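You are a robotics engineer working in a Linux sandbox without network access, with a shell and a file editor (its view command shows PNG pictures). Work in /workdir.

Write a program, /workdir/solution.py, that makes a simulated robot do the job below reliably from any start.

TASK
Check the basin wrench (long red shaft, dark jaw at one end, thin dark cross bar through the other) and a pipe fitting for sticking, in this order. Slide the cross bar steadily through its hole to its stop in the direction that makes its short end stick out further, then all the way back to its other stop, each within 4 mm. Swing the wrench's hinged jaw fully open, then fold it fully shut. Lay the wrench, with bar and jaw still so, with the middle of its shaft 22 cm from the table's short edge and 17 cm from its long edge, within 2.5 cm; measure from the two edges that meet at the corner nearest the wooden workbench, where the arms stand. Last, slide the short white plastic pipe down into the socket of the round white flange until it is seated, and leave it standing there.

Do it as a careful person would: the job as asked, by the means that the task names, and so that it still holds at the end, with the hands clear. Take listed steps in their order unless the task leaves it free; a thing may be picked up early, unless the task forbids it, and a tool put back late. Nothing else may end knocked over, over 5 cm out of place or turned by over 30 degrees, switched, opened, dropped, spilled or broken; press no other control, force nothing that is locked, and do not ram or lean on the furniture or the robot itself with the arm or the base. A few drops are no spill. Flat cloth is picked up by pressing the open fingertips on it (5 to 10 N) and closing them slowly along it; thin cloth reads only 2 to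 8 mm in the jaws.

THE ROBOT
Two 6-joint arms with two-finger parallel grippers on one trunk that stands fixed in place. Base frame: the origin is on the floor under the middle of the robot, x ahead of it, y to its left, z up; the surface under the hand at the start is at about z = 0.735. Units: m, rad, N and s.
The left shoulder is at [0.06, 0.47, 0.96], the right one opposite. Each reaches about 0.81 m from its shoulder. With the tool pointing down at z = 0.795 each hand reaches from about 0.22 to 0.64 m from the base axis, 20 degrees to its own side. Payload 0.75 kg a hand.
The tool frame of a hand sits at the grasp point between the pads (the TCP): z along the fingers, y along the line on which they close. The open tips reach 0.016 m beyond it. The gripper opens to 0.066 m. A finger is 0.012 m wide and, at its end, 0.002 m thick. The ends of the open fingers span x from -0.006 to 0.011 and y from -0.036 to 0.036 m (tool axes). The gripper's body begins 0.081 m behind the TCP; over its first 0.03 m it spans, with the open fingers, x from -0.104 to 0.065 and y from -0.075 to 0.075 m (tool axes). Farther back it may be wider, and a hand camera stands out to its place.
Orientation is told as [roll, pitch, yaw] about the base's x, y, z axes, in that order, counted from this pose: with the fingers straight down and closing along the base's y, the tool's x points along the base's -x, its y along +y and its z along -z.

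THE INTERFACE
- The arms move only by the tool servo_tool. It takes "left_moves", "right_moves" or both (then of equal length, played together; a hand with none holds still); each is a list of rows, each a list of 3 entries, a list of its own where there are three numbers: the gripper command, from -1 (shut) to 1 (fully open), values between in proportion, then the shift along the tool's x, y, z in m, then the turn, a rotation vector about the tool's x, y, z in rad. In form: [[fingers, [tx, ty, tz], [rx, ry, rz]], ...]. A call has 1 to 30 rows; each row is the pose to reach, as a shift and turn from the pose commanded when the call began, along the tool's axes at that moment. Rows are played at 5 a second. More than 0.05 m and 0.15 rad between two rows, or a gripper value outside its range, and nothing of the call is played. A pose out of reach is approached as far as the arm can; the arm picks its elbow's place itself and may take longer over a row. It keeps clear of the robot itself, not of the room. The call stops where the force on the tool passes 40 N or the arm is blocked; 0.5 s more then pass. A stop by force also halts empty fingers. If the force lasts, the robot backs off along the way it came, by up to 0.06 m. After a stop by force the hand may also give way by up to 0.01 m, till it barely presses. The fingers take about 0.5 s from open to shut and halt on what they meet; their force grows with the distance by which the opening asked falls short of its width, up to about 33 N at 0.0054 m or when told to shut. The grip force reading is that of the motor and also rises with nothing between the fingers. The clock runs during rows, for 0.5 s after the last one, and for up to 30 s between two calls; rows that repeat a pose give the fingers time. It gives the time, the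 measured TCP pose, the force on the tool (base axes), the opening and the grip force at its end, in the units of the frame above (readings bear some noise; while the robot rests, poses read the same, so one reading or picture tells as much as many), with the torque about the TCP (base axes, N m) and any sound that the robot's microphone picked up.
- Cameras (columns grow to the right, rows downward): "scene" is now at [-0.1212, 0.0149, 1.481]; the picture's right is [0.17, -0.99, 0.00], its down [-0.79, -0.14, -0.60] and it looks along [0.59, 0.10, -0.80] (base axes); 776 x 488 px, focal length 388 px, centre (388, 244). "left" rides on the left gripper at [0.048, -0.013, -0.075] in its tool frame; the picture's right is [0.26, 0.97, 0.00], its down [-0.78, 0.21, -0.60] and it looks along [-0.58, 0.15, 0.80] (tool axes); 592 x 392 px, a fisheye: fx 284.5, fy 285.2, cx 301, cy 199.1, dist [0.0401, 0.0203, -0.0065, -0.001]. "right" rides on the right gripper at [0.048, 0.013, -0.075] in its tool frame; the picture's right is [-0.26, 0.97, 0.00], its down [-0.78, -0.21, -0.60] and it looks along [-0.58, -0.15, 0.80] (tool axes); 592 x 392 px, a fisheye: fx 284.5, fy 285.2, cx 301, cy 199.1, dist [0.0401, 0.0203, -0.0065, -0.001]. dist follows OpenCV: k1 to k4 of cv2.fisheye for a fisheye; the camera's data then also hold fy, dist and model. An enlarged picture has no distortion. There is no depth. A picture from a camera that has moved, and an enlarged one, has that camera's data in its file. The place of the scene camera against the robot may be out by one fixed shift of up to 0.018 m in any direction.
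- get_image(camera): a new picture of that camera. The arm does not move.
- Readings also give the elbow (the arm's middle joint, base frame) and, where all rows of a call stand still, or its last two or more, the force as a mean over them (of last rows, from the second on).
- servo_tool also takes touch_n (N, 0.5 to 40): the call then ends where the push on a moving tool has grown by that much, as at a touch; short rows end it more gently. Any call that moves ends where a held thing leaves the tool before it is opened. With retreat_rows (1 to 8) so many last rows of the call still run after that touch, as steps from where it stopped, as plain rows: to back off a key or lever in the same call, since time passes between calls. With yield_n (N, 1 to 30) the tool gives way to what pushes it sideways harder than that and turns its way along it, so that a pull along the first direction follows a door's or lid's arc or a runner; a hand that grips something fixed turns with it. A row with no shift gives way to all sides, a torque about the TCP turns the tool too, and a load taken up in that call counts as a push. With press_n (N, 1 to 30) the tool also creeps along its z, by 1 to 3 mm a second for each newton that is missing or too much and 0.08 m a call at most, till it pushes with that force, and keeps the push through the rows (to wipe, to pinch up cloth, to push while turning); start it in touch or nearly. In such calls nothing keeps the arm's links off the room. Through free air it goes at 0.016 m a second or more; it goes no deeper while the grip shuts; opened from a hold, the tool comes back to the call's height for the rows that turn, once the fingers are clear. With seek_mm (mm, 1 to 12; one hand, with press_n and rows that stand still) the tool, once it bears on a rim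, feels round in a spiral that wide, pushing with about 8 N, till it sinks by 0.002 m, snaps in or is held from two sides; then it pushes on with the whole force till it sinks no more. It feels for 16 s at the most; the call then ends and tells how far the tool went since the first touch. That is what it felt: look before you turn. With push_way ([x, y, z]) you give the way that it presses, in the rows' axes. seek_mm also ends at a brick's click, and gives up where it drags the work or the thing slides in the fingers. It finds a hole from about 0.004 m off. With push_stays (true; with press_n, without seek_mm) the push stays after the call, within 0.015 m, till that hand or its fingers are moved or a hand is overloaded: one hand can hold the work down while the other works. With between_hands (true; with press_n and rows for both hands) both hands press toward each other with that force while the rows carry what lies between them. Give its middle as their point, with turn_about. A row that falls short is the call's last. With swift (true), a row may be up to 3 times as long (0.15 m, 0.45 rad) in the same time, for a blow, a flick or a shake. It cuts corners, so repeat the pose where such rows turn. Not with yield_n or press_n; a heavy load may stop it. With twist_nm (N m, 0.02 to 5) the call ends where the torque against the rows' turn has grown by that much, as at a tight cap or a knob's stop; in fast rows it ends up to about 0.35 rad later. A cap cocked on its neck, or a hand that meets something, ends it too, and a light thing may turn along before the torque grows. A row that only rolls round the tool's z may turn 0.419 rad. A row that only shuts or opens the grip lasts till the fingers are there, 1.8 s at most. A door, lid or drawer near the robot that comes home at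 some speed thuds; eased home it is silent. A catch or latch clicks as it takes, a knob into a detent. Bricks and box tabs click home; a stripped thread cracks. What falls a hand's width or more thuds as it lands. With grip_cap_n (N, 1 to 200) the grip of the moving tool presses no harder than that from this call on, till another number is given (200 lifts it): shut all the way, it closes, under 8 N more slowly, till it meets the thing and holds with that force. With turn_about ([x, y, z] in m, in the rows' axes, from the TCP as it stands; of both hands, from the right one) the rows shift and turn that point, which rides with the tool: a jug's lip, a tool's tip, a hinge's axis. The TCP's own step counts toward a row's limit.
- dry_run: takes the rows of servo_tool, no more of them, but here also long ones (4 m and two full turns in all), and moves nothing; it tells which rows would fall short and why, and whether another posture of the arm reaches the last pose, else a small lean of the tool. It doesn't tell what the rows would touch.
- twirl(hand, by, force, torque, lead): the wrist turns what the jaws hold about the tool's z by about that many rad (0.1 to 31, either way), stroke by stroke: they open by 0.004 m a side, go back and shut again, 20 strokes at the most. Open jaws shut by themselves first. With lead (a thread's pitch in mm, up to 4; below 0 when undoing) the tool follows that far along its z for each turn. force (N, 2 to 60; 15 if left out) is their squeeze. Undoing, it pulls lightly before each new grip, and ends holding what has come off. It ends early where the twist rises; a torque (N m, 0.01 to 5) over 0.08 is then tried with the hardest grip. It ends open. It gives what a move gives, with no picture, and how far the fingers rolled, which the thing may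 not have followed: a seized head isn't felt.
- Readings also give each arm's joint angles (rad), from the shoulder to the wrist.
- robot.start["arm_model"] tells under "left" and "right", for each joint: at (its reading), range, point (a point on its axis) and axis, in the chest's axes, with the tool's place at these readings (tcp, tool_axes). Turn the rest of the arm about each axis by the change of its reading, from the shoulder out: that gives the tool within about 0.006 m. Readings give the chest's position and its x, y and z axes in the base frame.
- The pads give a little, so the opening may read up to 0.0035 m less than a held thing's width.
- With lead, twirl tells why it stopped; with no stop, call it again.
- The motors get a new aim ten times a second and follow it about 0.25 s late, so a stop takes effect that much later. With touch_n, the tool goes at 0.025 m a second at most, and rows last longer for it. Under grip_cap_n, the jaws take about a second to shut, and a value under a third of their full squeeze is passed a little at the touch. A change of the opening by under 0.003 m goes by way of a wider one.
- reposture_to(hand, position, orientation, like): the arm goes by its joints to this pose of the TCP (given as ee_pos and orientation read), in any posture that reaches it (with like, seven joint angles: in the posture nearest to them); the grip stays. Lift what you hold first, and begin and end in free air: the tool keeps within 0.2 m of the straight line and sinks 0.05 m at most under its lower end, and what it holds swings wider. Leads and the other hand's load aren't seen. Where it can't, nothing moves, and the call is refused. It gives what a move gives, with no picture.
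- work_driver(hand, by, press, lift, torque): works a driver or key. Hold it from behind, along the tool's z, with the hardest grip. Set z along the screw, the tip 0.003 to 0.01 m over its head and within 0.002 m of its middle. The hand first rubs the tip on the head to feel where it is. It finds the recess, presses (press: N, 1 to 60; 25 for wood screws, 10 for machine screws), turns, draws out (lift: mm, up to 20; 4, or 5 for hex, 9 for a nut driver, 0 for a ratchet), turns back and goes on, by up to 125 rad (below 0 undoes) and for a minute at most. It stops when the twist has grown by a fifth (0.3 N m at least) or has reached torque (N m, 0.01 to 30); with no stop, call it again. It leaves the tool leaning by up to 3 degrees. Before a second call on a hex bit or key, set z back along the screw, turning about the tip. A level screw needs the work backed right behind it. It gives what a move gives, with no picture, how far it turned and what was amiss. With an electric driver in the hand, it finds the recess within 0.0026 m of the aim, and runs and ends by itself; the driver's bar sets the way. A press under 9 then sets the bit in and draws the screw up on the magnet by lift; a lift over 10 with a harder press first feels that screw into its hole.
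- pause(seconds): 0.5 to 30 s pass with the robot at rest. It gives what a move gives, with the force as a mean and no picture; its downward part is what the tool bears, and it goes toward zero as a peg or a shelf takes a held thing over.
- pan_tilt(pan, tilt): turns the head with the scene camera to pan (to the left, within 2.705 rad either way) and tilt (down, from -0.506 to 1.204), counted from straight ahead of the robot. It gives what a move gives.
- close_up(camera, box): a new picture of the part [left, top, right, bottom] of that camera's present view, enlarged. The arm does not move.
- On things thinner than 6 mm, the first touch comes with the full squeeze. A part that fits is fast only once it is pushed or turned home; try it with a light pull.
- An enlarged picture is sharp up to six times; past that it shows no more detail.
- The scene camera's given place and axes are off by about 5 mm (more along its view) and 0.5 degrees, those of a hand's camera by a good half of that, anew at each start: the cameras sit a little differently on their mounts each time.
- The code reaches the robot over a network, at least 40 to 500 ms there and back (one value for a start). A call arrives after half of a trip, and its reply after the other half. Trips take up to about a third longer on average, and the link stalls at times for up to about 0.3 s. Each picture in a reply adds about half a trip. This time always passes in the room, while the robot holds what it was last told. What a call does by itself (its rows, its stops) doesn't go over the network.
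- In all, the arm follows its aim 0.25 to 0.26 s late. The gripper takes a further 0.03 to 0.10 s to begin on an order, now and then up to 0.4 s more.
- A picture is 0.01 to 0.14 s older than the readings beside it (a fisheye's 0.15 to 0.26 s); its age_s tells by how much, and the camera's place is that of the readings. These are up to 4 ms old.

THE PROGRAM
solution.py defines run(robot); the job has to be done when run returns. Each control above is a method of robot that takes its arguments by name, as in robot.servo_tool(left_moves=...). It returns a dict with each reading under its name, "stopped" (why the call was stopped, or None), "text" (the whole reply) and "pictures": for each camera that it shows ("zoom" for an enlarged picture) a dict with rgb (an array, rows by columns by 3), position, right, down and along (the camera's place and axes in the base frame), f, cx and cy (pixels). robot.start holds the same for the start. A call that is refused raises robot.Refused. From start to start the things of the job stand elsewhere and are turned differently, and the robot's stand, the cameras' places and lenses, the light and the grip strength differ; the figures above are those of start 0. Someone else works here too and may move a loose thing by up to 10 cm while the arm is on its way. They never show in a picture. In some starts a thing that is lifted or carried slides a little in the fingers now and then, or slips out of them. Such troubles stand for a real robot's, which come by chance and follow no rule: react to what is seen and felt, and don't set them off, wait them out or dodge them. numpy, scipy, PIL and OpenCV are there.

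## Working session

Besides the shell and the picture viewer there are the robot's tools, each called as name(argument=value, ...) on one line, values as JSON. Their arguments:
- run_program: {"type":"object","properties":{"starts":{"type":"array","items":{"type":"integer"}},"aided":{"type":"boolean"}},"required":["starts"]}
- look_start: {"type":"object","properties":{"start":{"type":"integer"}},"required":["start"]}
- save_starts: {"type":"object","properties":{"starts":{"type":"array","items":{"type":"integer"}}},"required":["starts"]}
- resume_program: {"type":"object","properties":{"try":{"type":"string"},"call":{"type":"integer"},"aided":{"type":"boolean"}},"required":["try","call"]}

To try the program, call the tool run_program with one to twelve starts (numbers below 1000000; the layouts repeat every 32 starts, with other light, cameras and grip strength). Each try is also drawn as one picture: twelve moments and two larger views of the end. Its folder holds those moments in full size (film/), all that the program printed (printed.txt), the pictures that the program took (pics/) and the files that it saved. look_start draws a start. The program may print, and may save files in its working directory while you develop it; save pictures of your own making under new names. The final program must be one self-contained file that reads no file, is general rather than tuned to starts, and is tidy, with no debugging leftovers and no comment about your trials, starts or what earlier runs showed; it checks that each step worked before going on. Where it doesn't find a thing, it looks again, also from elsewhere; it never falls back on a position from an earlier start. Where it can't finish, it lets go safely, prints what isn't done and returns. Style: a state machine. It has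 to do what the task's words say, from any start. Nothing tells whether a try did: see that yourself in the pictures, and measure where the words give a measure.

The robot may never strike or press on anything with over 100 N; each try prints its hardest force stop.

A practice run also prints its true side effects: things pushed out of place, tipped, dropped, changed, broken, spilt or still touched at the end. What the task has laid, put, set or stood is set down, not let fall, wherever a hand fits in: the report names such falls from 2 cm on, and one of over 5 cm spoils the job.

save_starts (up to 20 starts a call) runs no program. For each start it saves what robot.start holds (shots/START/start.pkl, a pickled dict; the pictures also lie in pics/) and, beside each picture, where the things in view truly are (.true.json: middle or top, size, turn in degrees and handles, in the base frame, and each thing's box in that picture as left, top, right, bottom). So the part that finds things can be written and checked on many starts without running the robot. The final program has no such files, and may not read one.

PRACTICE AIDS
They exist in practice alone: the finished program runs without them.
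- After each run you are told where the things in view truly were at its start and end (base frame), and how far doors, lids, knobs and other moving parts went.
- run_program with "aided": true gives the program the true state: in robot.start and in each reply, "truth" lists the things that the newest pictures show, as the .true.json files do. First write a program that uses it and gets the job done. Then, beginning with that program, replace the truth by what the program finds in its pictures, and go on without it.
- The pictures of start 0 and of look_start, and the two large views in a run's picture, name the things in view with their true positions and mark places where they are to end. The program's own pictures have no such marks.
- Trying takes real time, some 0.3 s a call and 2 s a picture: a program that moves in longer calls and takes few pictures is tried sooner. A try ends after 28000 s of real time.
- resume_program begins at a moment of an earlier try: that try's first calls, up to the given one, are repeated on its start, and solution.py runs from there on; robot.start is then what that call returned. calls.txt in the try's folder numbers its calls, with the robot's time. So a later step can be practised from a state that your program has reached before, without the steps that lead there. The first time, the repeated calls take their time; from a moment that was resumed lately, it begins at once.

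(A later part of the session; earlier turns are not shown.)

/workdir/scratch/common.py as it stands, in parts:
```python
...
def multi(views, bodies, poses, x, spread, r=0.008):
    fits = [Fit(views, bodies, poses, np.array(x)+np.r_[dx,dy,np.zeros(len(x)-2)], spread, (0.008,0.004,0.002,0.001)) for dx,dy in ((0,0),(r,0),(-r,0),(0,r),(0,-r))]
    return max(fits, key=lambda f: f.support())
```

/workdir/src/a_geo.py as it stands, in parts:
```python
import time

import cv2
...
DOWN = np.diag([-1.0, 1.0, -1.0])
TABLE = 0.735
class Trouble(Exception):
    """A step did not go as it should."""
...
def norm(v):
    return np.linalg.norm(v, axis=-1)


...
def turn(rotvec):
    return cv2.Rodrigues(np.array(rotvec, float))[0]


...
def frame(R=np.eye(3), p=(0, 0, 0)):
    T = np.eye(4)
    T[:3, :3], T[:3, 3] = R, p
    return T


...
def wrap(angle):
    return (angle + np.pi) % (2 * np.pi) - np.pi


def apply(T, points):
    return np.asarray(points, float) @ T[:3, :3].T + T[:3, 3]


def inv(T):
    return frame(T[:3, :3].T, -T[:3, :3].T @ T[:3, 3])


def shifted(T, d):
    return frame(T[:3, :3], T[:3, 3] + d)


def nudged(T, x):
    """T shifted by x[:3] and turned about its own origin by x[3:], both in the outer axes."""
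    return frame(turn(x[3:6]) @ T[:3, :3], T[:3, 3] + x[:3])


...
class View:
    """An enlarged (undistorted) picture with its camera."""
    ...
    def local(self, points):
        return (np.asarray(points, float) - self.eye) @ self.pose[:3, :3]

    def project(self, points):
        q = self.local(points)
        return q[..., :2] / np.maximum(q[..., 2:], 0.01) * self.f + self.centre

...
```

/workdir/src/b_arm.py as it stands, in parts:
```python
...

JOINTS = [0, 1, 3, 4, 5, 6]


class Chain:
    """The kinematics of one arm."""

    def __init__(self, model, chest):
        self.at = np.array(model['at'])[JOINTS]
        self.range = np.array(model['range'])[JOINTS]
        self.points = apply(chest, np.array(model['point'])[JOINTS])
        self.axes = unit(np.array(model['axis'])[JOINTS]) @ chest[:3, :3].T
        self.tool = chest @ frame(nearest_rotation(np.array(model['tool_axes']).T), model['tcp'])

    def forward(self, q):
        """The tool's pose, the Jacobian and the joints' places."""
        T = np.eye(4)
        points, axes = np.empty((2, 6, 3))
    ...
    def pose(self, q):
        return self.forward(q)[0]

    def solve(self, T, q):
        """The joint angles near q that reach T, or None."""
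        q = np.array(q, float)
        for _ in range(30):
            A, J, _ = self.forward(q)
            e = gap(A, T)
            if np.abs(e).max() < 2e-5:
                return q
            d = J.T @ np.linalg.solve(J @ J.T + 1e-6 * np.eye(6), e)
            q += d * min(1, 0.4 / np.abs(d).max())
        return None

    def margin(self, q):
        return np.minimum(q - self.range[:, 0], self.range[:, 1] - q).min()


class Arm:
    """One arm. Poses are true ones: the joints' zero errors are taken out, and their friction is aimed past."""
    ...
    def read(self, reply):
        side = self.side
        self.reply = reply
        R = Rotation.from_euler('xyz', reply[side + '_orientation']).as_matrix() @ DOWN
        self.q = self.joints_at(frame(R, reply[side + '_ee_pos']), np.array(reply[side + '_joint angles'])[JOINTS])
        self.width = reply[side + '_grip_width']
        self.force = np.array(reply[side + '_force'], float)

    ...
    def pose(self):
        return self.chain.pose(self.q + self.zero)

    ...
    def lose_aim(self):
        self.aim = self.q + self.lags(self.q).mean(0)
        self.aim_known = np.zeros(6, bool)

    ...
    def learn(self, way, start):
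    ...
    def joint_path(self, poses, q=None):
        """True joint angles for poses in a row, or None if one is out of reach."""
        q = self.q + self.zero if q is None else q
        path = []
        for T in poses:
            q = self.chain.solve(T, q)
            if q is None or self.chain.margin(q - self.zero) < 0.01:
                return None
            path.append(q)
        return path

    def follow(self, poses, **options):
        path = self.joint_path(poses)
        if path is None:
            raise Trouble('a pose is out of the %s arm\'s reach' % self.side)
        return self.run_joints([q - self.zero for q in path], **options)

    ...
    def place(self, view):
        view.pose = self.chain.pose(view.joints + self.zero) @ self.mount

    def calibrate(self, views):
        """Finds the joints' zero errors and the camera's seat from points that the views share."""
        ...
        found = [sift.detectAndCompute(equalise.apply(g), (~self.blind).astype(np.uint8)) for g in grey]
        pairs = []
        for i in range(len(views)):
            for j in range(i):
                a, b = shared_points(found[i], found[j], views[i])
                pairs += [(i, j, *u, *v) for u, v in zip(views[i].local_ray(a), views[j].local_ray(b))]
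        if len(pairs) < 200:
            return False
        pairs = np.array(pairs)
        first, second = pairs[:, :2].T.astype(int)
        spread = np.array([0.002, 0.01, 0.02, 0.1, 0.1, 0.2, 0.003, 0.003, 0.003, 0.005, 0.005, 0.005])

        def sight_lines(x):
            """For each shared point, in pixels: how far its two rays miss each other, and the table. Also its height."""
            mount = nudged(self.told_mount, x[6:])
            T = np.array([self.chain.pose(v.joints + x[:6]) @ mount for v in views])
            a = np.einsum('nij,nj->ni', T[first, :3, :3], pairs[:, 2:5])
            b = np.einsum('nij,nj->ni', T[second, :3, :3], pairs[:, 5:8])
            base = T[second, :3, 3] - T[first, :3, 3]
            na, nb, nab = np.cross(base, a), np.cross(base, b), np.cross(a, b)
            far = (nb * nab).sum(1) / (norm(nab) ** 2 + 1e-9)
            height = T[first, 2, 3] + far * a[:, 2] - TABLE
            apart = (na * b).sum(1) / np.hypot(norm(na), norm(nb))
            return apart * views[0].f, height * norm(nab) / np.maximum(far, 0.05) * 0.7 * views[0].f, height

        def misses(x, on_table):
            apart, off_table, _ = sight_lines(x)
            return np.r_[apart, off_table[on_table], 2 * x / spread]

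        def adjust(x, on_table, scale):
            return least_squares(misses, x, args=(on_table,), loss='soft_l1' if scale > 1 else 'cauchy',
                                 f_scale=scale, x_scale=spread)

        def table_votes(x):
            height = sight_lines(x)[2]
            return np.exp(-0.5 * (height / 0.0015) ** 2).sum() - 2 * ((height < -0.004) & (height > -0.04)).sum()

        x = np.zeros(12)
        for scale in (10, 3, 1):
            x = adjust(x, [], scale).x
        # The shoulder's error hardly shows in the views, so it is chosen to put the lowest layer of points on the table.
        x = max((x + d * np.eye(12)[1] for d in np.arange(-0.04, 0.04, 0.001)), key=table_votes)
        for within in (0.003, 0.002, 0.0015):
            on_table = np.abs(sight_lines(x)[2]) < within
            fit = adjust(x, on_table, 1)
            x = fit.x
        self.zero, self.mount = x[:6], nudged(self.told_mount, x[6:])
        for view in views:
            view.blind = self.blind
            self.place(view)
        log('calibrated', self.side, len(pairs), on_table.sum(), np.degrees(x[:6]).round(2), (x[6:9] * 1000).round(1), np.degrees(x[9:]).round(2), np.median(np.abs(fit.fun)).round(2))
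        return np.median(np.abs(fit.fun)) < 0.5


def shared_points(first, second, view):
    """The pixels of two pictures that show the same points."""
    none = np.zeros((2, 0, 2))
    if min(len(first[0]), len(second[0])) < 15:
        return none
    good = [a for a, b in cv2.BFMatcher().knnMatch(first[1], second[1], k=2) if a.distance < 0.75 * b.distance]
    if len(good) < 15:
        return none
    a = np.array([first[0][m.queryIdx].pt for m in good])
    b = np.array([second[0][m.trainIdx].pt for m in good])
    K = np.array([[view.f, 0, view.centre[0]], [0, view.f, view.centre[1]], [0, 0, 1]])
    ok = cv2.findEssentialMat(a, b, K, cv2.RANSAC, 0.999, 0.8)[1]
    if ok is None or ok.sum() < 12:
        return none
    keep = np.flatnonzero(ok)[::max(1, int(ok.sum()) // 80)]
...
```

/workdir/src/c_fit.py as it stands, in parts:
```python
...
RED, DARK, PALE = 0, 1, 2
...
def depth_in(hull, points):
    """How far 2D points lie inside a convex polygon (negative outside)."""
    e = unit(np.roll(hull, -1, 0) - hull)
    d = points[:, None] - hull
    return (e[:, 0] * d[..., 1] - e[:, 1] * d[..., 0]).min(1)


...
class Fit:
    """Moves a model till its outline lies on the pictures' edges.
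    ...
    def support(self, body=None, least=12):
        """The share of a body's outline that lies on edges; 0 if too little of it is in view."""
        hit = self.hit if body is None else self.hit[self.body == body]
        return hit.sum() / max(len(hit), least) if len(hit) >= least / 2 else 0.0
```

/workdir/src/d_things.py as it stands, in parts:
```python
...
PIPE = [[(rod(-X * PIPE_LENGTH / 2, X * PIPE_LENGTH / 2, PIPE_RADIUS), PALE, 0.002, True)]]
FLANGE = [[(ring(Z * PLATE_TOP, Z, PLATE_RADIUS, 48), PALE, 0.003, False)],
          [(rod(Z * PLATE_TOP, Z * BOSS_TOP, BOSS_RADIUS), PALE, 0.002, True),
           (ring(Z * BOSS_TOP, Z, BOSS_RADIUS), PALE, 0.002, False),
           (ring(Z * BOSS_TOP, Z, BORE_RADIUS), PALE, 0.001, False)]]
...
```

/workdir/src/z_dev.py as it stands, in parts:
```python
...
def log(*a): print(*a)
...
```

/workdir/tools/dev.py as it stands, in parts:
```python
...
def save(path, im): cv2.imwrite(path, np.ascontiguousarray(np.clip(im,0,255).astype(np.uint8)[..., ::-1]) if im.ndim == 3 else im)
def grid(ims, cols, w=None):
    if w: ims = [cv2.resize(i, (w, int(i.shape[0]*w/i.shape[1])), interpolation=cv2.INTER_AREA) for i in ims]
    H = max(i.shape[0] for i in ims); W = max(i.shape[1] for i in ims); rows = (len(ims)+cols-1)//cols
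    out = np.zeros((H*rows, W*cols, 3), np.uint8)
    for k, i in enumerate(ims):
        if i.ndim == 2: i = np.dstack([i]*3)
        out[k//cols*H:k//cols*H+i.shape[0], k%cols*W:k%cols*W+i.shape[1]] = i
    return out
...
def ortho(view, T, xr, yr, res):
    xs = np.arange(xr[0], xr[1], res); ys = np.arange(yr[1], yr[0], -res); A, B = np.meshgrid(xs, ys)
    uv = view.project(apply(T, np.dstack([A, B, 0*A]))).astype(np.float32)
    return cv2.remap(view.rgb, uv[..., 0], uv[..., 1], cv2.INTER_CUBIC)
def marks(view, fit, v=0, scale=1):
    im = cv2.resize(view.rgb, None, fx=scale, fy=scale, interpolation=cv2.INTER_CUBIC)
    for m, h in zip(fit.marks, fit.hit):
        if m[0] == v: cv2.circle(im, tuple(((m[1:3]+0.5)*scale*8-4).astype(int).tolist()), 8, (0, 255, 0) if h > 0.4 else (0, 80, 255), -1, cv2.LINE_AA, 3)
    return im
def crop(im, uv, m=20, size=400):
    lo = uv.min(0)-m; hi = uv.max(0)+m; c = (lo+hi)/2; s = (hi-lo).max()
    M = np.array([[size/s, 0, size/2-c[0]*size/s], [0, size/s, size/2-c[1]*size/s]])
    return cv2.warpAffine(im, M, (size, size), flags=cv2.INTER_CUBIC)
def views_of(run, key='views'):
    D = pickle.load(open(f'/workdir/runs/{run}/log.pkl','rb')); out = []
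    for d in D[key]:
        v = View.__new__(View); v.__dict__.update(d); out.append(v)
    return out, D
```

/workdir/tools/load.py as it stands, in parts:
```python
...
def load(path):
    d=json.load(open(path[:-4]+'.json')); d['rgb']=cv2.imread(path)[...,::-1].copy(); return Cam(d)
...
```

```bash
cd /workdir; cat > scratch/p2.py <<'E'
import sys; sys.path.insert(0,'tools')
from dev import *
exec(open('scratch/common.py').read())
ims=[]
for run in sys.argv[1:]:
    V,D=views_of(run); T={t['name']:t for t in D['truth0']}
    p,f=T['white pipe stub'],T['socket flange']
    for name,B,P,x,s in (('pipe',PIPE,pipe_poses,[*p['centre'],np.radians(p['yaw'])],[.01,.01,.006,.05]),('flange',FLANGE,flange_poses,[*f['centre'][:2],0.735],[.01,.01,.006])):
        fit=multi(V,B,P,x,s); print(name,((fit.x-x)*1000).round(1),fit.support())
        out=[]
        for i,v in enumerate(V):
            g=Fit([v],B,P,fit.x,np.array(s)*([1,1,0,1][:len(s)]),(0.003,0.002,0.001)); out.append(f'{(g.x-fit.x)[0]*1000:.1f},{(g.x-fit.x)[1]*1000:.1f}({g.support():.2f})')
        print('  ',' '.join(out))
        for i in (0,3,len(V)-4,len(V)-1) :
            m=fit.marks[:,0]==i
            if m.sum()>5: ims.append(crop(marks(V[i],fit,i,3),3*fit.marks[m,1:3],30,300))
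save('scratch/a.png',grid(ims,4))
E
python3 scratch/p2.py 013_start14 013_start3
```

```text
pipe [-8.   9.2  2.7 28.5] 0.8532106
   0.0,-0.5(0.95) 0.9,-0.2(0.96) 0.6,0.2(0.99) 0.2,0.7(0.92) -0.6,-2.5(0.90) -0.9,-0.2(0.94) -0.6,0.1(0.93) 0.6,-1.5(0.97) 0.4,-0.0(0.97) 0.2,-0.3(0.88) 0.8,2.9(0.95) 0.0,0.0(0.00)
flange [-7.8 11.2  2.7] 0.7055341
   -0.3,-0.2(0.84) 0.5,-0.1(0.90) 0.9,0.4(0.85) 0.7,0.3(0.83) -0.5,-0.4(0.79) -1.0,0.3(0.85) -0.5,0.6(0.73) 0.2,-1.2(0.77) 0.1,0.5(0.82) -1.0,-0.5(0.55) 2.6,5.7(0.61) 1.7,3.9(0.69)
pipe [-0.5  1.8  0.3  0.2] 0.84546846
   -0.0,-0.3(0.91) -0.3,0.1(0.97) 0.1,-0.0(0.96) 0.1,0.0(0.93) -0.6,-0.6(0.89) 0.2,-0.1(0.96) -0.5,0.1(0.84) 0.8,0.3(0.94) 0.7,0.1(0.92) -0.2,-0.4(0.85) 0.7,1.4(0.96) 0.0,0.0(0.00)
flange [-1.1  2.2 -0.4] 0.74295145
   -0.2,-0.4(0.84) 0.2,0.1(0.83) 0.5,-0.1(0.80) 0.1,-0.5(0.81) -0.4,-0.4(0.94) 0.1,-0.1(0.87) -0.1,0.2(0.83) 0.0,-0.2(0.79) -1.1,-1.6(0.31) -0.6,0.3(0.74) 0.0,0.0(0.00) 1.3,2.0(0.81)
```

View /workdir/scratch/a.png

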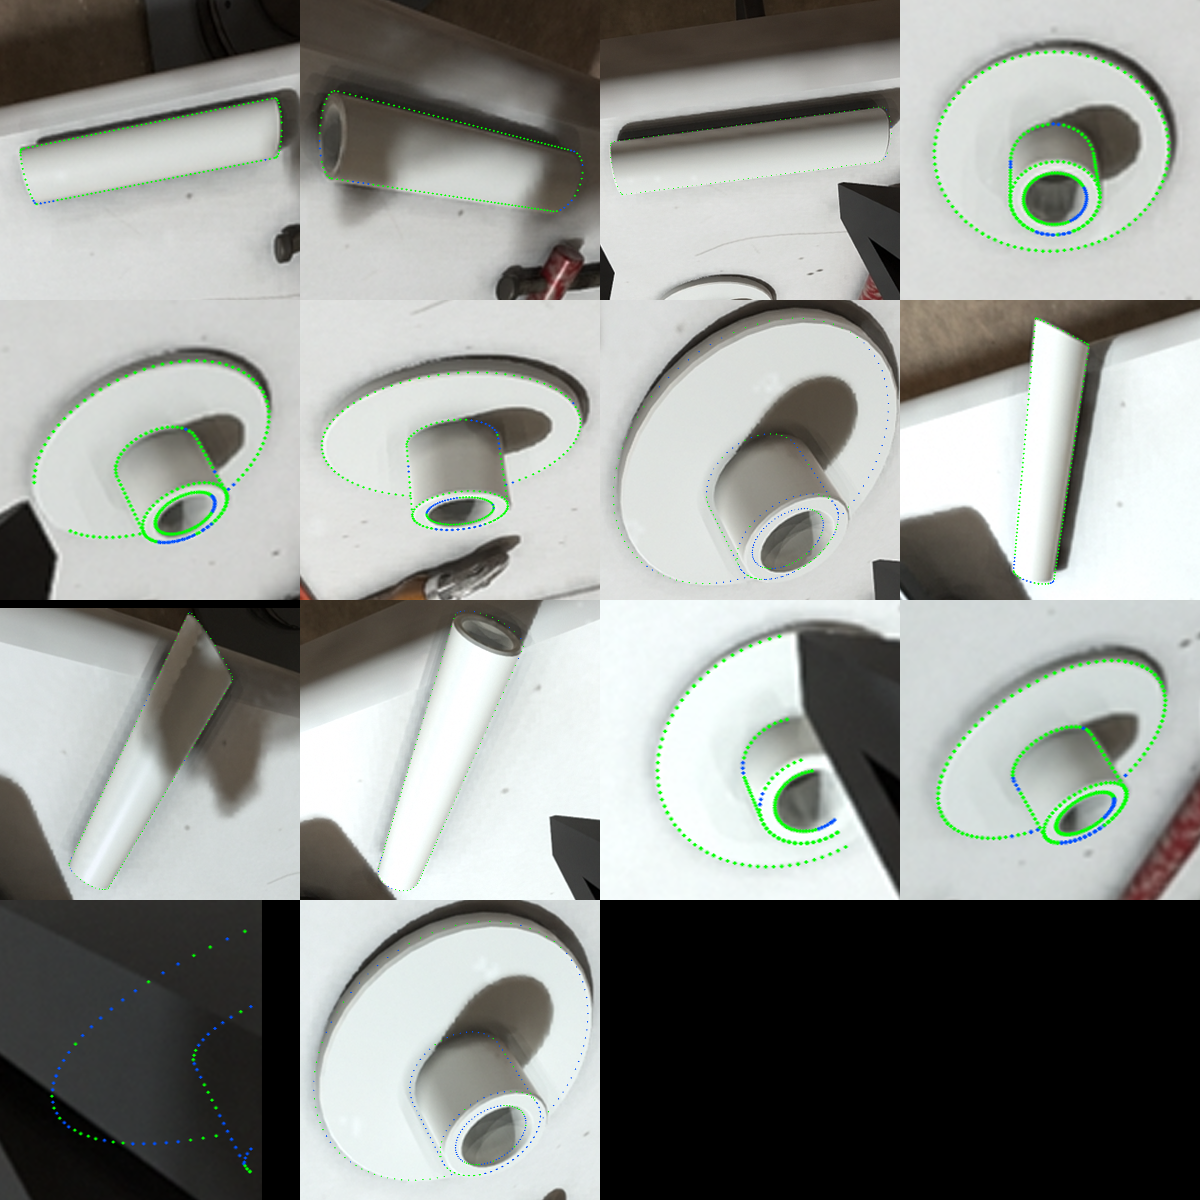

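```bash
cd /workdir; cat > scratch/p3.py <<'E'
import sys; sys.path.insert(0,'tools')
from dev import *
exec(open('scratch/common.py').read())
run=sys.argv[1]; side=sys.argv[2]; n=int(run.split('start')[1])
V,D=views_of(run); T={t['name']:t for t in D['truth0']}
st=pickle.load(open(f'shots/{n}/start.pkl','rb'))
class R: start=st
arm=Arm(R,side)
for v in V: print(np.degrees(v.joints).round(0), v.f)
p,f=T['white pipe stub'],T['socket flange']
objs=(('pipe',PIPE,pipe_poses,[*p['centre'],np.radians(p['yaw'])],[.01,.01,.006,.05]),('flange',FLANGE,flange_poses,[*f['centre'][:2],0.735],[.01,.01,.006]))
# per view free fits of the flange, then solve the offsets from them
name,B,P,x,s=objs[1]; x=multi(V,B,P,x,s).x
for i,v in enumerate(V):
    g=multi([v],B,P,x,[.01,.01,.01],0.004); print(i,((g.x-x)*1000).round(1),(g.doubt*1000).round(2),round(g.support(),2))
E
python3 scratch/p3.py 013_start14 right; grep -n "short\|longer\|stopped" runs/013_start14/trace.txt | cut -c1-300; cut -c1-150 runs/013_start14/trace.txt | tail -9
```

```text
[54. 39. 62.  0. 80.  1.] 227.7
[ 42.  30.  82.  17.  61. -71.] 227.7
[ 47.  14. 106.   8.  38. -79.] 227.7
[ 35.  29.  97.  42.  50. -67.] 227.7
[ 66.  50.  37. -15. 101.  28.] 227.7
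[ 56.  19. 100.  -1.  40.  59.] 227.7
[ 67.  29.  89. -25.  52.  73.] 227.7
[ 54.   8. 126.  -2.  12.   3.] 227.7
[ 56.  20. 116.  -3.  21.  -1.] 402.6
[ 53.  19. 126.  48.   6. -90.] 402.6
[ 59.  18. 126. 115.  -5. -81.] 402.6
[  53.   37.   90.  161.  -23. -134.] 402.6
0 [-0.4 -0.3  0.2] [0.54 0.44 1.02] 0.85
1 [ 0.3 -1.   1. ] [0.24 0.76 0.83] 0.89
2 [ 0.4 -0.8  1.3] [0.43 0.97 0.97] 0.86
3 [ 0.2 -1.1  1.2] [0.33 1.   0.75] 0.82
4 [ 0.3 -0.3 -1.2] [0.97 0.22 1.33] 0.79
5 [-2.1 -0.2  1.5] [0.85 0.45 1.05] 0.9
6 [-2.6  0.1  2. ] [1.04 0.29 0.91] 0.74
7 [ 1.2 -0.  -1.1] [1.14 1.18 0.97] 0.8
8 [-2.1 -1.5  1.5] [0.56 0.54 0.37] 0.83
9 [-1.  -0.5 -0. ] [0.52 0.69 0.34] 0.55
10 [-3.4  0.7  3.7] [0.7  0.52 0.35] 0.81
11 [-1.5  1.   3. ] [0.13 0.11 0.15] 0.9
17 close_up {'camera': 'right', 'box': [60, 0, 540, 330]} t=None 0.80 times; it has an f, cx and cy of its own
18 servo_tool {} t=36.1 right p=[0.3126, -0.0993, 0.8235] o=[-0.049, -0.41, 1.051] F=[-6.3, -11.9, 3.2] T=[0.4, -0.16, -0.07] w=0.0659 g=0.1 
19 close_up {'camera': 'right', 'box': [130, 0, 450, 200]} t=None 1.42 times; it has an f, cx and cy of its own
20 servo_tool {} t=38.6 right p=[0.3073, -0.115, 0.813] o=[-0.356, -0.447, 1.771] F=[7.1, 10.4, -7.4] T=[-0.15, 0.34, 0.2] w=0.0659 g=0.0 
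21 close_up {'camera': 'right', 'box': [130, 0, 450, 200]} t=None 1.42 times; it has an f, cx and cy of its own
22 servo_tool {} t=42.4 right p=[0.295, -0.105, 0.8169] o=[0.293, -0.518, 0.34] F=[4.2, 0.5, -2.8] T=[0.27, 0.14, 0.15] w=0.0659 g=0.1 
23 close_up {'camera': 'right', 'box': [130, 0, 450, 200]} t=None 1.42 times; it has an f, cx and cy of its own
24 servo_tool {} t=44.1 right p=[0.42, -0.0276, 0.8137] o=[0.175, -0.529, 0.351] F=[-10.5, -13.1, 2.2] T=[0.3, -0.22, 0.12] w=0.0659 g=0.0 
25 close_up {'camera': 'right', 'box': [130, 0, 450, 200]} t=None 1.42 times; it has an f, cx and cy of its own
```

```bash
cd /workdir; cat > scratch/g2.py <<'E'
import sys; sys.path.insert(0,'tools')
from dev import *
D=pickle.load(open('runs/010_start9/log.pkl','rb')); ims=[]
for e in D['log']:
    if e['z']['f']>200:
        im=(255*(e['z']['rgb']/255)**0.5).astype(np.uint8); ims.append(im[60:560]); print(e['h'],e['r'][e['h']+'_grip_width'],e['z']['f'])
save('scratch/a.png',grid(ims,3,450))
E
python3 scratch/g2.py
```

```text
left 0.066 477.3
left 0.0332 477.3
left 0.0001 477.3
right 0.066 477.3
right 0.033 477.3
right 0.0001 477.3
```

View /workdir/scratch/a.png

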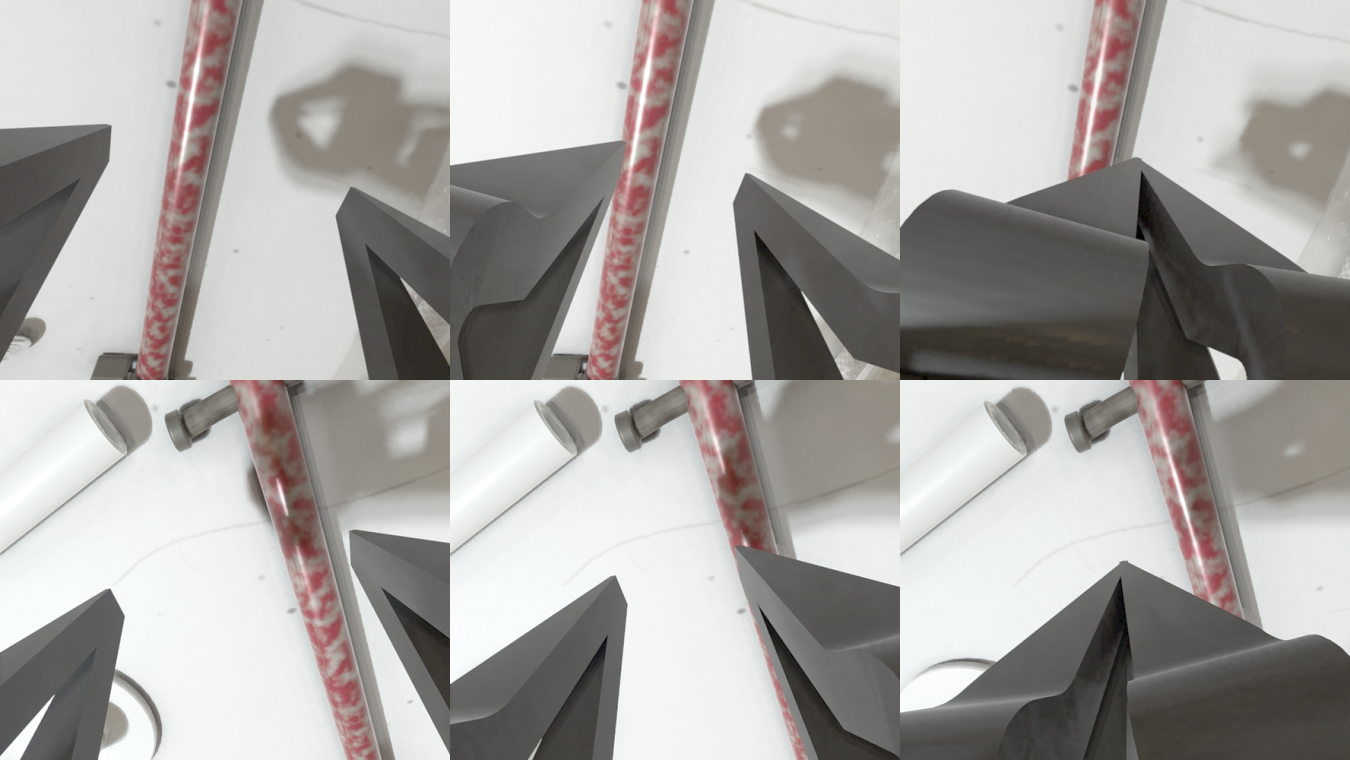

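```bash
cd /workdir; cat > scratch/g3.py <<'E'
import sys; sys.path.insert(0,'tools')
from dev import *
S=[]
for run in ('010_start9','010_start24'):
    D=pickle.load(open(f'runs/{run}/log.pkl','rb'))
    for h in ('left','right'):
        L=[e for e in D['log'] if e['h']==h and e['z']['f']>200 and e['r'][h+'_grip_width']>0.02]; vs=[]
        for e in L:
            v=View(e['z']); r=e['r']; T=frame(Rotation.from_euler('xyz',r[h+'_orientation']).as_matrix()@DOWN,r[h+'_ee_pos'])
            v.pose=inv(T)@v.told; v.w=r[h+'_grip_width']; vs.append(v)
        S.append(vs)
d=dict(xb=0.001,zb=0.016,t=0.0008,x1=0.013,t1=0.011,x2=-0.005,i2=0.0005)
def finger(d,w,s):
    D=type('D',(),d); z=-0.008
    return np.array([(0.011,0,0.016),(D.xb,0,D.zb),(0.011,D.t,0.016),(D.x1,D.t1,z),(D.x2,D.i2,z),(D.x1,D.i2,z),(D.x2,D.t1,z)])*[1,s,1]+[0,s*w/2,0]
def hull(v,P):
    q=v.project(P); return q[cv2.convexHull(q.astype(np.float32),returnPoints=False).ravel()]
# silhouette points: sub-pixel contour of the dark fingers near each tip
def contour(v,s):
    g=cv2.cvtColor(v.rgb,cv2.COLOR_RGB2GRAY).astype(np.float32); G=cv2.resize(g,None,fx=4,fy=4,interpolation=cv2.INTER_LINEAR)
    red=cv2.dilate((v.rgb[...,0].astype(int)-v.rgb[...,1]>12).astype(np.uint8),np.ones((9,9)))
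    c=np.vstack([k[:,0] for k in cv2.findContours((G<110).astype(np.uint8),cv2.RETR_EXTERNAL,cv2.CHAIN_APPROX_NONE)[0] if len(k)>2000]); c=(c+0.5)/4-0.5
    tip=v.project([0.006,s*v.w/2,0.016]); c=c[(norm(c-tip)<75)][::4]; c=c[red[c[:,1].astype(int),c[:,0].astype(int)]==0]
    return c
C=[[(v,s,contour(v,s)) for v in vs for s in (-1,1)] for vs in S]
keys=list(d)
def res(y):
    dd=dict(zip(keys,y)); out=[]
    for k,c in enumerate(C):
        sh=y[len(keys)+4*k:][:4]
        for v,s,p in c: out.append(depth_in(hull(v,(finger(dd,v.w,s)+sh[:3])@turn(Z*sh[3]).T),p))
        out.append(sh/[.003,.003,.003,.005])
    out.append((y[:len(keys)]-y0[:len(keys)])/0.003)
    return np.concatenate(out)
y0=np.r_[list(d.values()),np.zeros(16)]; y=y0
for fs in (5,2,0.7): f=least_squares(res,y,loss='cauchy',f_scale=fs,x_scale=0.001); y=f.x
print(dict(zip(keys,(y*1000).round(2).tolist()))); print((y[len(keys):].reshape(4,4)*1000).round(1), np.median(abs(f.fun)))
E
python3 scratch/g3.py
```

```text
{'xb': 0.32, 'zb': 13.64, 't': -0.0, 'x1': 14.28, 't1': 13.75, 'x2': -6.84, 'i2': 2.18}
[[ 0.3  0.   1.4 -0.8]
 [-7.   0.4 -0.5 -6.3]
 [-1.3 -1.5  3.8 -6.9]
 [-6.7 -1.8 10.8 -5.9]] 1.9023079058757375
```

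```bash
cd /workdir; cat >> scratch/g3.py <<'E'
dd=dict(zip(keys,y)); ims=[]
for k,c in enumerate(C):
    sh=y[len(keys)+4*k:][:4]
    for v,s,p in c:
        im=v.rgb.copy(); h=hull(v,(finger(dd,v.w,s)+sh[:3])@turn(Z*sh[3]).T)
        cv2.polylines(im,[(h*8).astype(np.int32)],True,(0,255,0),1,cv2.LINE_AA,3)
        for q in p: im[int(round(q[1])),int(round(q[0]))]=(255,0,0)
        t=v.project([0.006,s*v.w/2,0.016]); ims.append(crop(im,t[None],90,220))
save('scratch/a.png',grid(ims,4))
E
python3 scratch/g3.py >/dev/null
```

```text
(no output)
```

View /workdir/scratch/a.png

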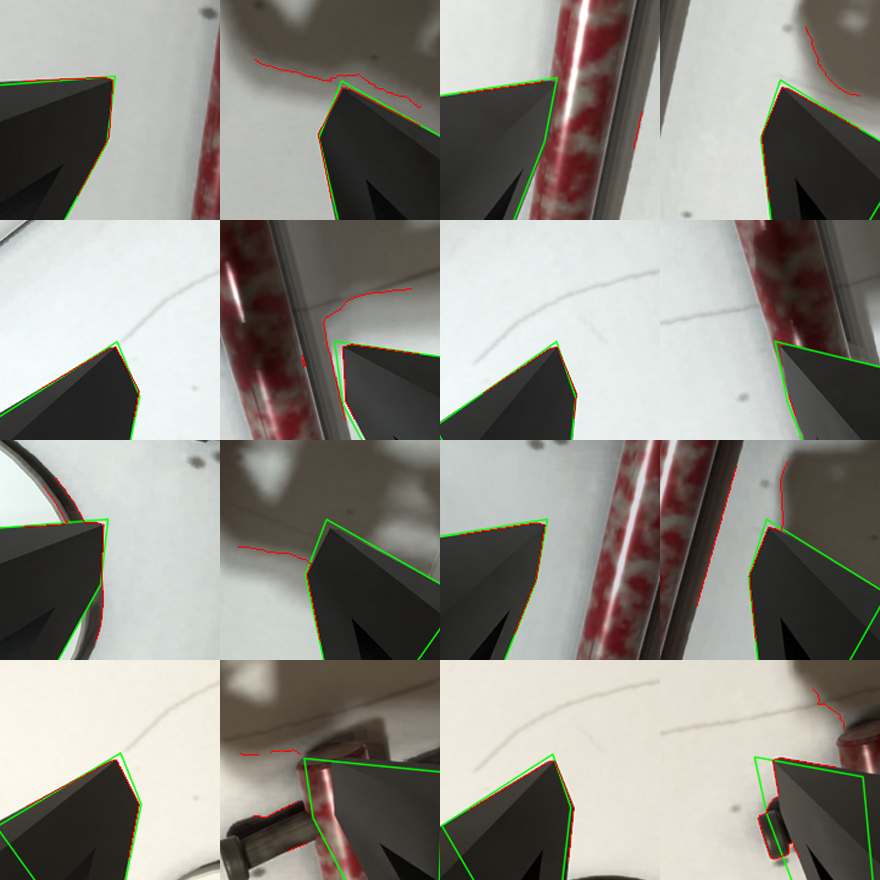

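```bash
cd /workdir; cat > scratch/g4.py <<'E'
import sys; sys.path.insert(0,'tools')
from dev import *
S=[]
for run,h in (('011_start9','left'),('011_start5','right'),('013_start14','right'),('013_start3','right')):
    V,D=views_of(run); v=V[0]; v.rgb=np.max([w.rgb for w in V[:8]],0); v.blind=None; v.features=None
    class R: start=pickle.load(open(f"shots/{run.split('start')[1]}/start.pkl",'rb'))
    v.pose=Arm(R,h).told_mount; S.append(v)
for run in ('008_start4','008_start28','008_start5'):
    D=pickle.load(open(f'runs/{run}/log.pkl','rb')); L=D['log']; h=L[0]['h']; v=View(L[0]['z']); v.rgb=np.max([e['z']['rgb'] for e in L],0)
    class R: start=pickle.load(open(f"shots/{run.split('start')[1]}/start.pkl",'rb'))
    v.pose=Arm(R,h).told_mount; S.append(v); print(run,h,(pickle.load(open(f'scratch/{run}_ba.pkl','rb'))['x'][6:]*1000).round(1))
d=dict(xb=0.001,zb=0.016,t=0.0008,x1=0.013,t1=0.012,x2=-0.005,i2=0.001)
def finger(d,w,s):
    D=type('D',(),d); z=-0.008
    return np.array([(0.011,0,0.016),(D.xb,0,D.zb),(0.011,D.t,0.016),(D.x1,D.t1,z),(D.x2,D.i2,z),(D.x1,D.i2,z),(D.x2,D.t1,z)])*[1,s,1]+[0,s*w/2,0]
def hull(v,P):
    q=v.project(P); return q[cv2.convexHull(q.astype(np.float32),returnPoints=False).ravel()]
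def contour(v,s):
    g=cv2.cvtColor(v.rgb,cv2.COLOR_RGB2GRAY).astype(np.float32); G=cv2.resize(g,None,fx=4,fy=4,interpolation=cv2.INTER_LINEAR)
    c=np.vstack([k[:,0] for k in cv2.findContours((G<135).astype(np.uint8),cv2.RETR_EXTERNAL,cv2.CHAIN_APPROX_NONE)[0] if len(k)>1000]); c=(c+0.5)/4-0.5
    tip=v.project([0.006,s*0.033,0.016]); return c[(norm(c-tip)<38*v.f/228)][::3]
C=[[(v,s,contour(v,s)) for s in (-1,1)] for v in S]
keys=list(d)
def res(y):
    dd=dict(zip(keys,y)); out=[]
    for k,c in enumerate(C):
        sh=y[len(keys)+4*k:][:4]
        for v,s,p in c: out.append(depth_in(hull(v,(finger(dd,.066,s)+sh[:3])@turn(Z*sh[3]).T),p))
        out.append(sh/[.003,.003,.003,.005])
    out.append((y[:len(keys)]-y0[:len(keys)])/0.003)
    return np.concatenate(out)
y0=np.r_[list(d.values()),np.zeros(4*len(S))]; y=y0
for fs in (5,2,0.7): f=least_squares(res,y,loss='cauchy',f_scale=fs,x_scale=0.001); y=f.x
print(dict(zip(keys,(y*1000).round(2).tolist()))); print((-y[len(keys):].reshape(-1,4)*1000).round(1), np.median(abs(f.fun)))
dd=dict(zip(keys,y)); ims=[]
for k,c in enumerate(C[:4]):
    sh=y[len(keys)+4*k:][:4]
    for v,s,p in c:
        im=cv2.resize(v.rgb,None,fx=3,fy=3); h=hull(v,(finger(dd,.066,s)+sh[:3])@turn(Z*sh[3]).T)
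        cv2.polylines(im,[((h*3+1)*8).astype(np.int32)],True,(0,255,0),1,cv2.LINE_AA,3)
        t=v.project([0.006,s*.033,0.016]); ims.append(crop(im,t[None]*3,130,220))
save('scratch/a.png',grid(ims,4))
E
python3 scratch/g4.py
```

```text
008_start4 left [ 4.1  1.5 -1.4  3.   2.4 -0.2]
008_start28 left [ 5.   1.5 -2.5  1.1 -3.   0.2]
008_start5 right [ 2.3  2.2 -0.  -0.4  0.6 -0.2]
{'xb': 1.24, 'zb': 16.05, 't': 1.41, 'x1': 15.69, 't1': 12.44, 'x2': -6.88, 'i2': 2.0}
[[ 0.2  0.   0.8 -6. ]
 [ 3.7  2.6  0.   3.1]
 [ 6.2 -0.6 -2.9 12.5]
 [ 4.   2.8 -0.   6.5]
 [ 7.7  0.8 -2.  -2.4]
 [ 7.4  1.8 -3.2 -2.8]
 [ 3.7  2.5  0.3  0.9]] 0.07788834360722108
```

View /workdir/scratch/a.png

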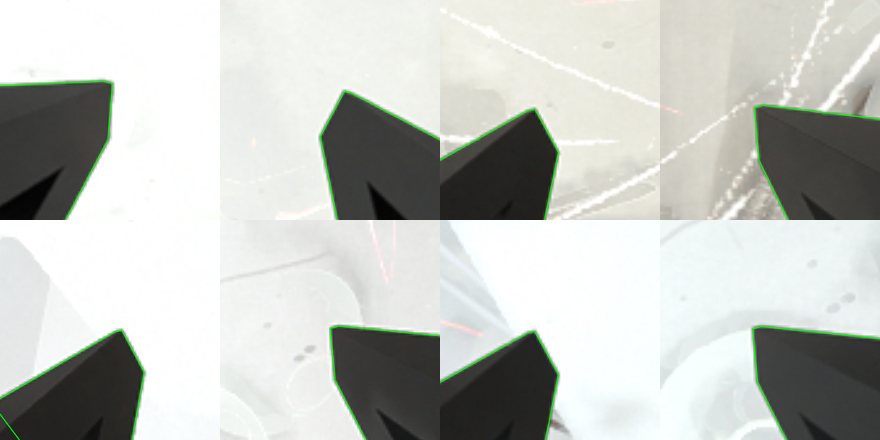

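```bash
cd /workdir; python3 - <<'E'
s=open('src/b_arm.py').read()
# ---- chain
a=s.index("    def solve(self, T, q):"); b=s.index("    def margin(self, q):")
s=s[:a]+'''    def postures(self, T):
        """The joint angles that reach T with the elbow up: none, or one for each flip of the wrist."""
        home, points, axes = self.home
        shoulder, out = points[1], np.cross(axes[1], Z)
        upper, fore = points[2] - shoulder, points[4] - points[2]
        wrist = apply(T @ inv(home), points[4]) - shoulder
        a, b, c = norm(upper), norm(fore), norm(wrist)
        if not abs(a - b) < c < a + b:
            return []
        lean = np.arctan2(norm(wrist[:2]), wrist[2])
        q1 = np.arctan2(np.cross(out, wrist) @ axes[0], out @ wrist)
        q2 = lean - np.arccos((a * a + c * c - b * b) / (2 * a * c)) - np.arctan2(upper @ out, upper[2])
        q3 = lean + np.arccos((b * b + c * c - a * a) / (2 * b * c)) - np.arctan2(fore @ out, fore[2]) - q2
        basis = np.array([axes[3], axes[4], np.cross(axes[3], axes[4])])
        M = basis @ (turn(axes[0] * q1) @ turn(axes[1] * (q2 + q3))).T @ T[:3, :3] @ home[:3, :3].T @ basis.T
        q4, q5 = np.arctan2(M[1, 0], -M[2, 0]), np.arctan2(np.hypot(M[1, 0], M[2, 0]), M[0, 0])
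        q6 = np.arctan2(M[0, 1], M[0, 2]) * np.sign(axes[3] @ axes[5])
        return [np.array([q1, q2, q3, q4, q5, q6]), np.array([q1, q2, q3, wrap(q4 + np.pi), -q5, wrap(q6 + np.pi)])]

    def nearest(self, T, q):
        """The posture for T that joins on to q, or None."""
        options = [q + wrap(p - q) for p in self.postures(T)]
        return min(options, key=lambda p: norm(p - q), default=None)

'''+s[b:]
s=s.replace('''model['tcp'])

    def forward''','''model['tcp'])
        T, J, points = self.forward(np.zeros(6))
        self.home = T, points, J[3:].T

    def forward''')
s=s.replace("q = self.chain.solve(T, q)","q = self.chain.nearest(T, q)")
# ---- calibration
a=s.index("        pairs = np.array(pairs)"); b=s.index("        self.zero, self.mount = x[:6]")
s=s[:a]+'''        pairs = np.array(pairs)
        first, second = pairs[:, :2].T.astype(int)
        tips = self.seen_fingertips(views)
        spread = np.array([0.001, 0.003, 0.01, 0.1, 0.1, 0.2, 0.004, 0.004, 0.004, 0.005, 0.005, 0.005])

        def misses(x):
            mount = nudged(self.told_mount, x[6:])
            T = np.array([self.chain.pose(v.joints + x[:6]) @ mount for v in views])
            a = np.einsum('nij,nj->ni', T[first, :3, :3], pairs[:, 2:5])
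            b = np.einsum('nij,nj->ni', T[second, :3, :3], pairs[:, 5:8])
            base = T[second, :3, 3] - T[first, :3, 3]
            na, nb = np.cross(base, a), np.cross(base, b)
            pixels = (na * b).sum(1) / np.hypot(norm(na), norm(nb)) * views[0].f
            pixels = np.sign(pixels) * softness * np.sqrt(np.log1p((pixels / softness) ** 2))
            seat = [] if tips is None else (apply(mount, tips) - FINGERTIPS).ravel() / 0.0003
            return np.r_[pixels, seat, 2 * x / spread]

        x = np.zeros(12)
        for softness in (20, 4, 1):
            fit = least_squares(misses, x, x_scale=spread)
            x = fit.x
'''+s[b:]
s=s.replace("len(pairs), on_table.sum(),","len(pairs), tips is not None,")
s=s.replace('''        return np.median(np.abs(fit.fun)) < 0.5

''','''        return np.median(np.abs(fit.fun)) < 0.5

    def seen_fingertips(self, views):
        """The open fingertips in the camera's frame, from each pixel's brightest moment; None if they are unclear."""
        view = copy.copy(views[0])
        view.rgb = np.max([v.rgb for v in views], 0)
        view.pose, view.features = self.told_mount, None
        pixels = np.dstack(np.meshgrid(*map(np.arange, view.rgb.shape[1::-1])))
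        view.blind = np.min([norm(pixels - uv) for uv in view.project(FINGERTIPS)], 0) > view.f / 6

        def poses(x):
            return [frame(turn(Z * x[3]), x[:3])]

        fit = Fit([view], FINGERS, poses, np.zeros(4), [0.005, 0.005, 0.005, 0.007], (0.012, 0.006, 0.003, 0.001))
        return view.local(apply(poses(fit.x)[0], FINGERTIPS)) if fit.support() > 0.7 else None

''')
s=s.replace('''JOINTS = [0, 1, 3, 4, 5, 6]
''','''JOINTS = [0, 1, 3, 4, 5, 6]
OPEN = 0.066
TIP = 0.016
FINGERTIPS = np.array([[0.004, -OPEN / 2, TIP], [0.004, OPEN / 2, TIP]])
WEDGE = np.array([(0.0086, 0, TIP), (-0.0012, 0, TIP), (0.0086, 0.0014, TIP), (0.0133, 0.002, -0.008),
                  (0.0133, 0.0124, -0.008), (-0.0093, 0.002, -0.008), (-0.0093, 0.0124, -0.008)])
FINGERS = [[((WEDGE + Y * OPEN / 2) * [1, side, 1], DARK, 0.0005, True) for side in (-1, 1)]]
HAND_BODY = np.array([(x, y, z) for x in (-0.104, -0.02, 0.065) for y in (-0.075, 0, 0.075) for z in (-0.081, -0.125)]
                     + [(x, y, -0.23) for x in (-0.05, 0.05) for y in (-0.05, 0.05)])
STAND_FRONT, STAND_TOP = 0.15, 0.835
''')
s=s.replace('''    def follow(self, poses, **options):''','''    def room(self, q):
        """How far the hand's body keeps from the table, the robot's stand and the arm's own foot."""
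        points = apply(self.chain.pose(q), HAND_BODY)
        stand = np.maximum(points[:, 0] - STAND_FRONT, points[:, 2] - STAND_TOP)
        foot = norm((points - self.chain.points[1])[:, :2]) - 0.13
        return min(points[:, 2].min() - TABLE, stand.min(), foot.min())

    def strain(self, q):
        """Grows as a posture nears a joint's end, a straight wrist or an obstacle; infinite where it is no good."""
        slack = np.array([(self.chain.margin(q - self.zero) - 0.03) / 0.25, (q[2] - 0.4) / 0.4,
                          (abs(q[4]) - 0.2) / 0.4, (self.room(q) - 0.015) / 0.03])
        return np.inf if slack.min() < 0 else (np.maximum(0, 1 - slack) ** 2).sum()

    def plan(self, poses):
        """The best posture from which to run through these poses, as (cost, joint angles at the first)."""
        best = np.inf, None
        for q in self.chain.postures(poses[0]):
            path = self.joint_path(poses, q)
            if path is not None:
                cost = max(map(self.strain, path)) + 0.03 * abs(q[3]) + 0.02 * abs(q[5])
                best = min(best, (cost, q), key=lambda b: b[0])
        return best

    def swing_clear(self, start, end, load):
        """Whether the hand and its load (points in the tool's frame) stay above things while the joints turn evenly."""
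        def lowest(q):
            return apply(self.chain.pose(q), np.vstack([FINGERTIPS, load]))[:, 2].min()

        floor = min(TABLE + 0.06, lowest(start) - 0.005, lowest(end) - 0.005)
        room = min(0.06, self.room(start) - 0.005, self.room(end) - 0.005)
        return all(lowest(q) > floor and self.room(q) > room for q in np.linspace(start, end, 14))

    def swing(self, q):
        """Goes to true joint angles by turning the joints."""
        start, target = self.q, q - self.zero
        way = np.sign(target - start) * (np.abs(target - start) > 0.05)
        lags = self.lags(target)
        aim = target + lags.mean(0) + way * (lags[1] - lags[0]) / 2
        T = self.chain.pose(aim)
        self.read(self.robot.reposture_to(
            hand=self.side, position=T[:3, 3].tolist(), like=np.insert(aim, 2, 0).tolist(),
            orientation=Rotation.from_matrix(T[:3, :3] @ DOWN).as_euler('xyz').tolist()))
        self.aim, self.aim_known = aim, np.ones(6, bool)
        if self.reply['stopped']:
            self.lose_aim()
            raise Trouble('the %s arm was stopped on its way' % self.side)
        self.learn(way, start)

    def travel(self, q, load=np.zeros((0, 3))):
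        """Goes through free air to true joint angles, by way of higher poses if the direct swing is too low."""
        here = self.q + self.zero
        for rise in (0, 0.03, 0.06, 0.1, 0.15, 0.2):
            ends = [self.chain.nearest(shifted(self.chain.pose(p), Z * rise), p) for p in (here, q)]
            if any(p is None or self.chain.margin(p - self.zero) < 0.02 for p in ends):
                continue
            stops = [here, *ends, q] if rise else [here, q]
            for route in (stops, *([stops[:1] + stops[2:], stops[:2] + stops[3:]] if rise else []))[::-1]:
                if all(self.swing_clear(a, b, load) for a, b in zip(route, route[1:])):
                    try:
                        for stop in route[1:]:
                            self.swing(stop)
                        return
                    except self.robot.Refused as refusal:
                        log('refused', refusal)
        raise Trouble('the %s arm found no free way' % self.side)

    def follow(self, poses, **options):''')
open('src/b_arm.py','w').write(s)
s=open('src/a_geo.py').read().replace("import time\n","import copy\nimport time\n"); open('src/a_geo.py','w').write(s)
E
git init -q 2>/dev/null; mv src/b_arm.py src/c_arm.py; mv src/c_fit.py src/b_fit.py
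cat > scratch/t1.py <<'E'
import sys; sys.path.insert(0,'tools')
from dev import *
exec(open('scratch/common.py').read())
for run,h in (('011_start9','left'),('011_start5','right'),('013_start14','right'),('013_start3','right')):
    class R: start=pickle.load(open(f"shots/{run.split('start')[1]}/start.pkl",'rb'))
    arm=Arm(R,h); q=np.array([0.5,0.3,1.2,-0.7,0.8,2.0]); print(abs(arm.chain.postures(arm.chain.pose(q))[0]-q).max().round(5),end=' ')
    V,D=views_of(run); t=time.time(); arm.calibrate(V[:8]); print(round(time.time()-t,1))
    for v in V: arm.place(v)
    if 'truth0' in D:
        f={t['name']:t for t in D['truth0']}['socket flange']; x0=[*f['centre'][:2],0.735]; x=multi(V[:8],FLANGE,flange_poses,x0,[.01,.01,.006]).x; print(((x-x0)*1000).round(1))
        print(' '.join(str(((multi([v],FLANGE,flange_poses,x,[.01,.01,.01],0.004).x-x)*1000).round(1)) for v in V))
E
python3 scratch/t1.py
```

```text
0.00076 calibrated left 489 True [-0.   -0.04 -0.01 -2.55  0.3   0.35] [-2.4  0.2  1.1] [ 0.13 -0.03 -0.05] 0.16
10.4
0.00037 calibrated right 816 True [ 0.    0.    0.07 -1.44  1.24 -0.94] [1.2 2.5 0.7] [-0.    0.19  0.01] 0.14
11.6
0.00042 calibrated right 686 True [-0.   -0.05 -0.6   3.31  1.34  1.41] [ 3.4 -0.6 -2.4] [-0.04  0.07  0.09] 0.16
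9.3
[-8.3 10.8  0.2]
[ 0.  -0.1 -1.3] [ 0.3  0.2 -0.1] [0.9 0.4 0.3] [0.2 0.4 0.5] [ 1.4 -0.8 -2.4] [-1.3  0.3  0.3] [-1.3  0.1  1. ] [ 2.5  1.1 -1.7] [-1.3 -0.7  0.7] [ 0.1  0.6 -0.7] [-1.8  1.   2.4] [-0.3  1.1  1.7]
0.00041 calibrated right 901 True [-0.   -0.06 -0.23  0.85  0.17  0.43] [1.6 2.7 0.7] [ 0.   -0.21  0.05] 0.14
9.9
[-1.1  2.9 -1.3]
[-0.2  0.  -1. ] [-0.2  0.4 -0.7] [ 0.7  1.  -1.5] [-0.2 -0.1 -0.2] [-0.8 -0.7  0.4] [0.5 0.3 0.1] [-0.1  0.2  0.4] [ 1.   1.7 -1.2] [3.8 3.  3. ] [-1.4 -1.9  0.6] [0. 0. 0.] [-0.9  0.7  1.8]
```

```bash
cd /workdir; cat > scratch/t2.py <<'E'
import sys; sys.path.insert(0,'tools')
from dev import *
exec(open('scratch/common.py').read())
ims=[]
for run,h in (('013_start14','right'),('013_start3','right')):
    class R: start=pickle.load(open(f"shots/{run.split('start')[1]}/start.pkl",'rb'))
    arm=Arm(R,h); V,D=views_of(run); arm.calibrate(V[:8])
    for v in V: arm.place(v)
    f={t['name']:t for t in D['truth0']}['socket flange']; x0=[*f['centre'][:2],0.735]; x=multi(V[:8],FLANGE,flange_poses,x0,[.01,.01,.006]).x
    for v in (V[-1],V[8] if run[-1]=='4' else V[9]):
        y=multi([v],FLANGE,flange_poses,x,[.01,.01,.0001],0.004).x
        for z,r in ((0.032,0.02),(0.006,0.052)):
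            im=ortho(v,frame(p=y+Z*z),(-r,r),(-r,r),r/150); im=np.clip((im.astype(float)-100)*1.7,0,255).astype(np.uint8)
            for rr in ((0.01125,0.016) if z>0.01 else (0.045,)):
                for t in np.arange(0,6.28,0.3): cv2.circle(im,(int(150+150*rr/r*np.cos(t)),int(150+150*rr/r*np.sin(t))),1,(255,0,0),-1)
            ims.append(im[:300,:300])
save('scratch/a.png',grid(ims,4))
E
python3 scratch/t2.py
```

```text
calibrated right 686 True [-0.   -0.05 -0.6   3.31  1.34  1.41] [ 3.4 -0.6 -2.4] [-0.04  0.07  0.09] 0.16
calibrated right 901 True [-0.   -0.06 -0.23  0.85  0.17  0.43] [1.6 2.7 0.7] [ 0.   -0.21  0.05] 0.14
```

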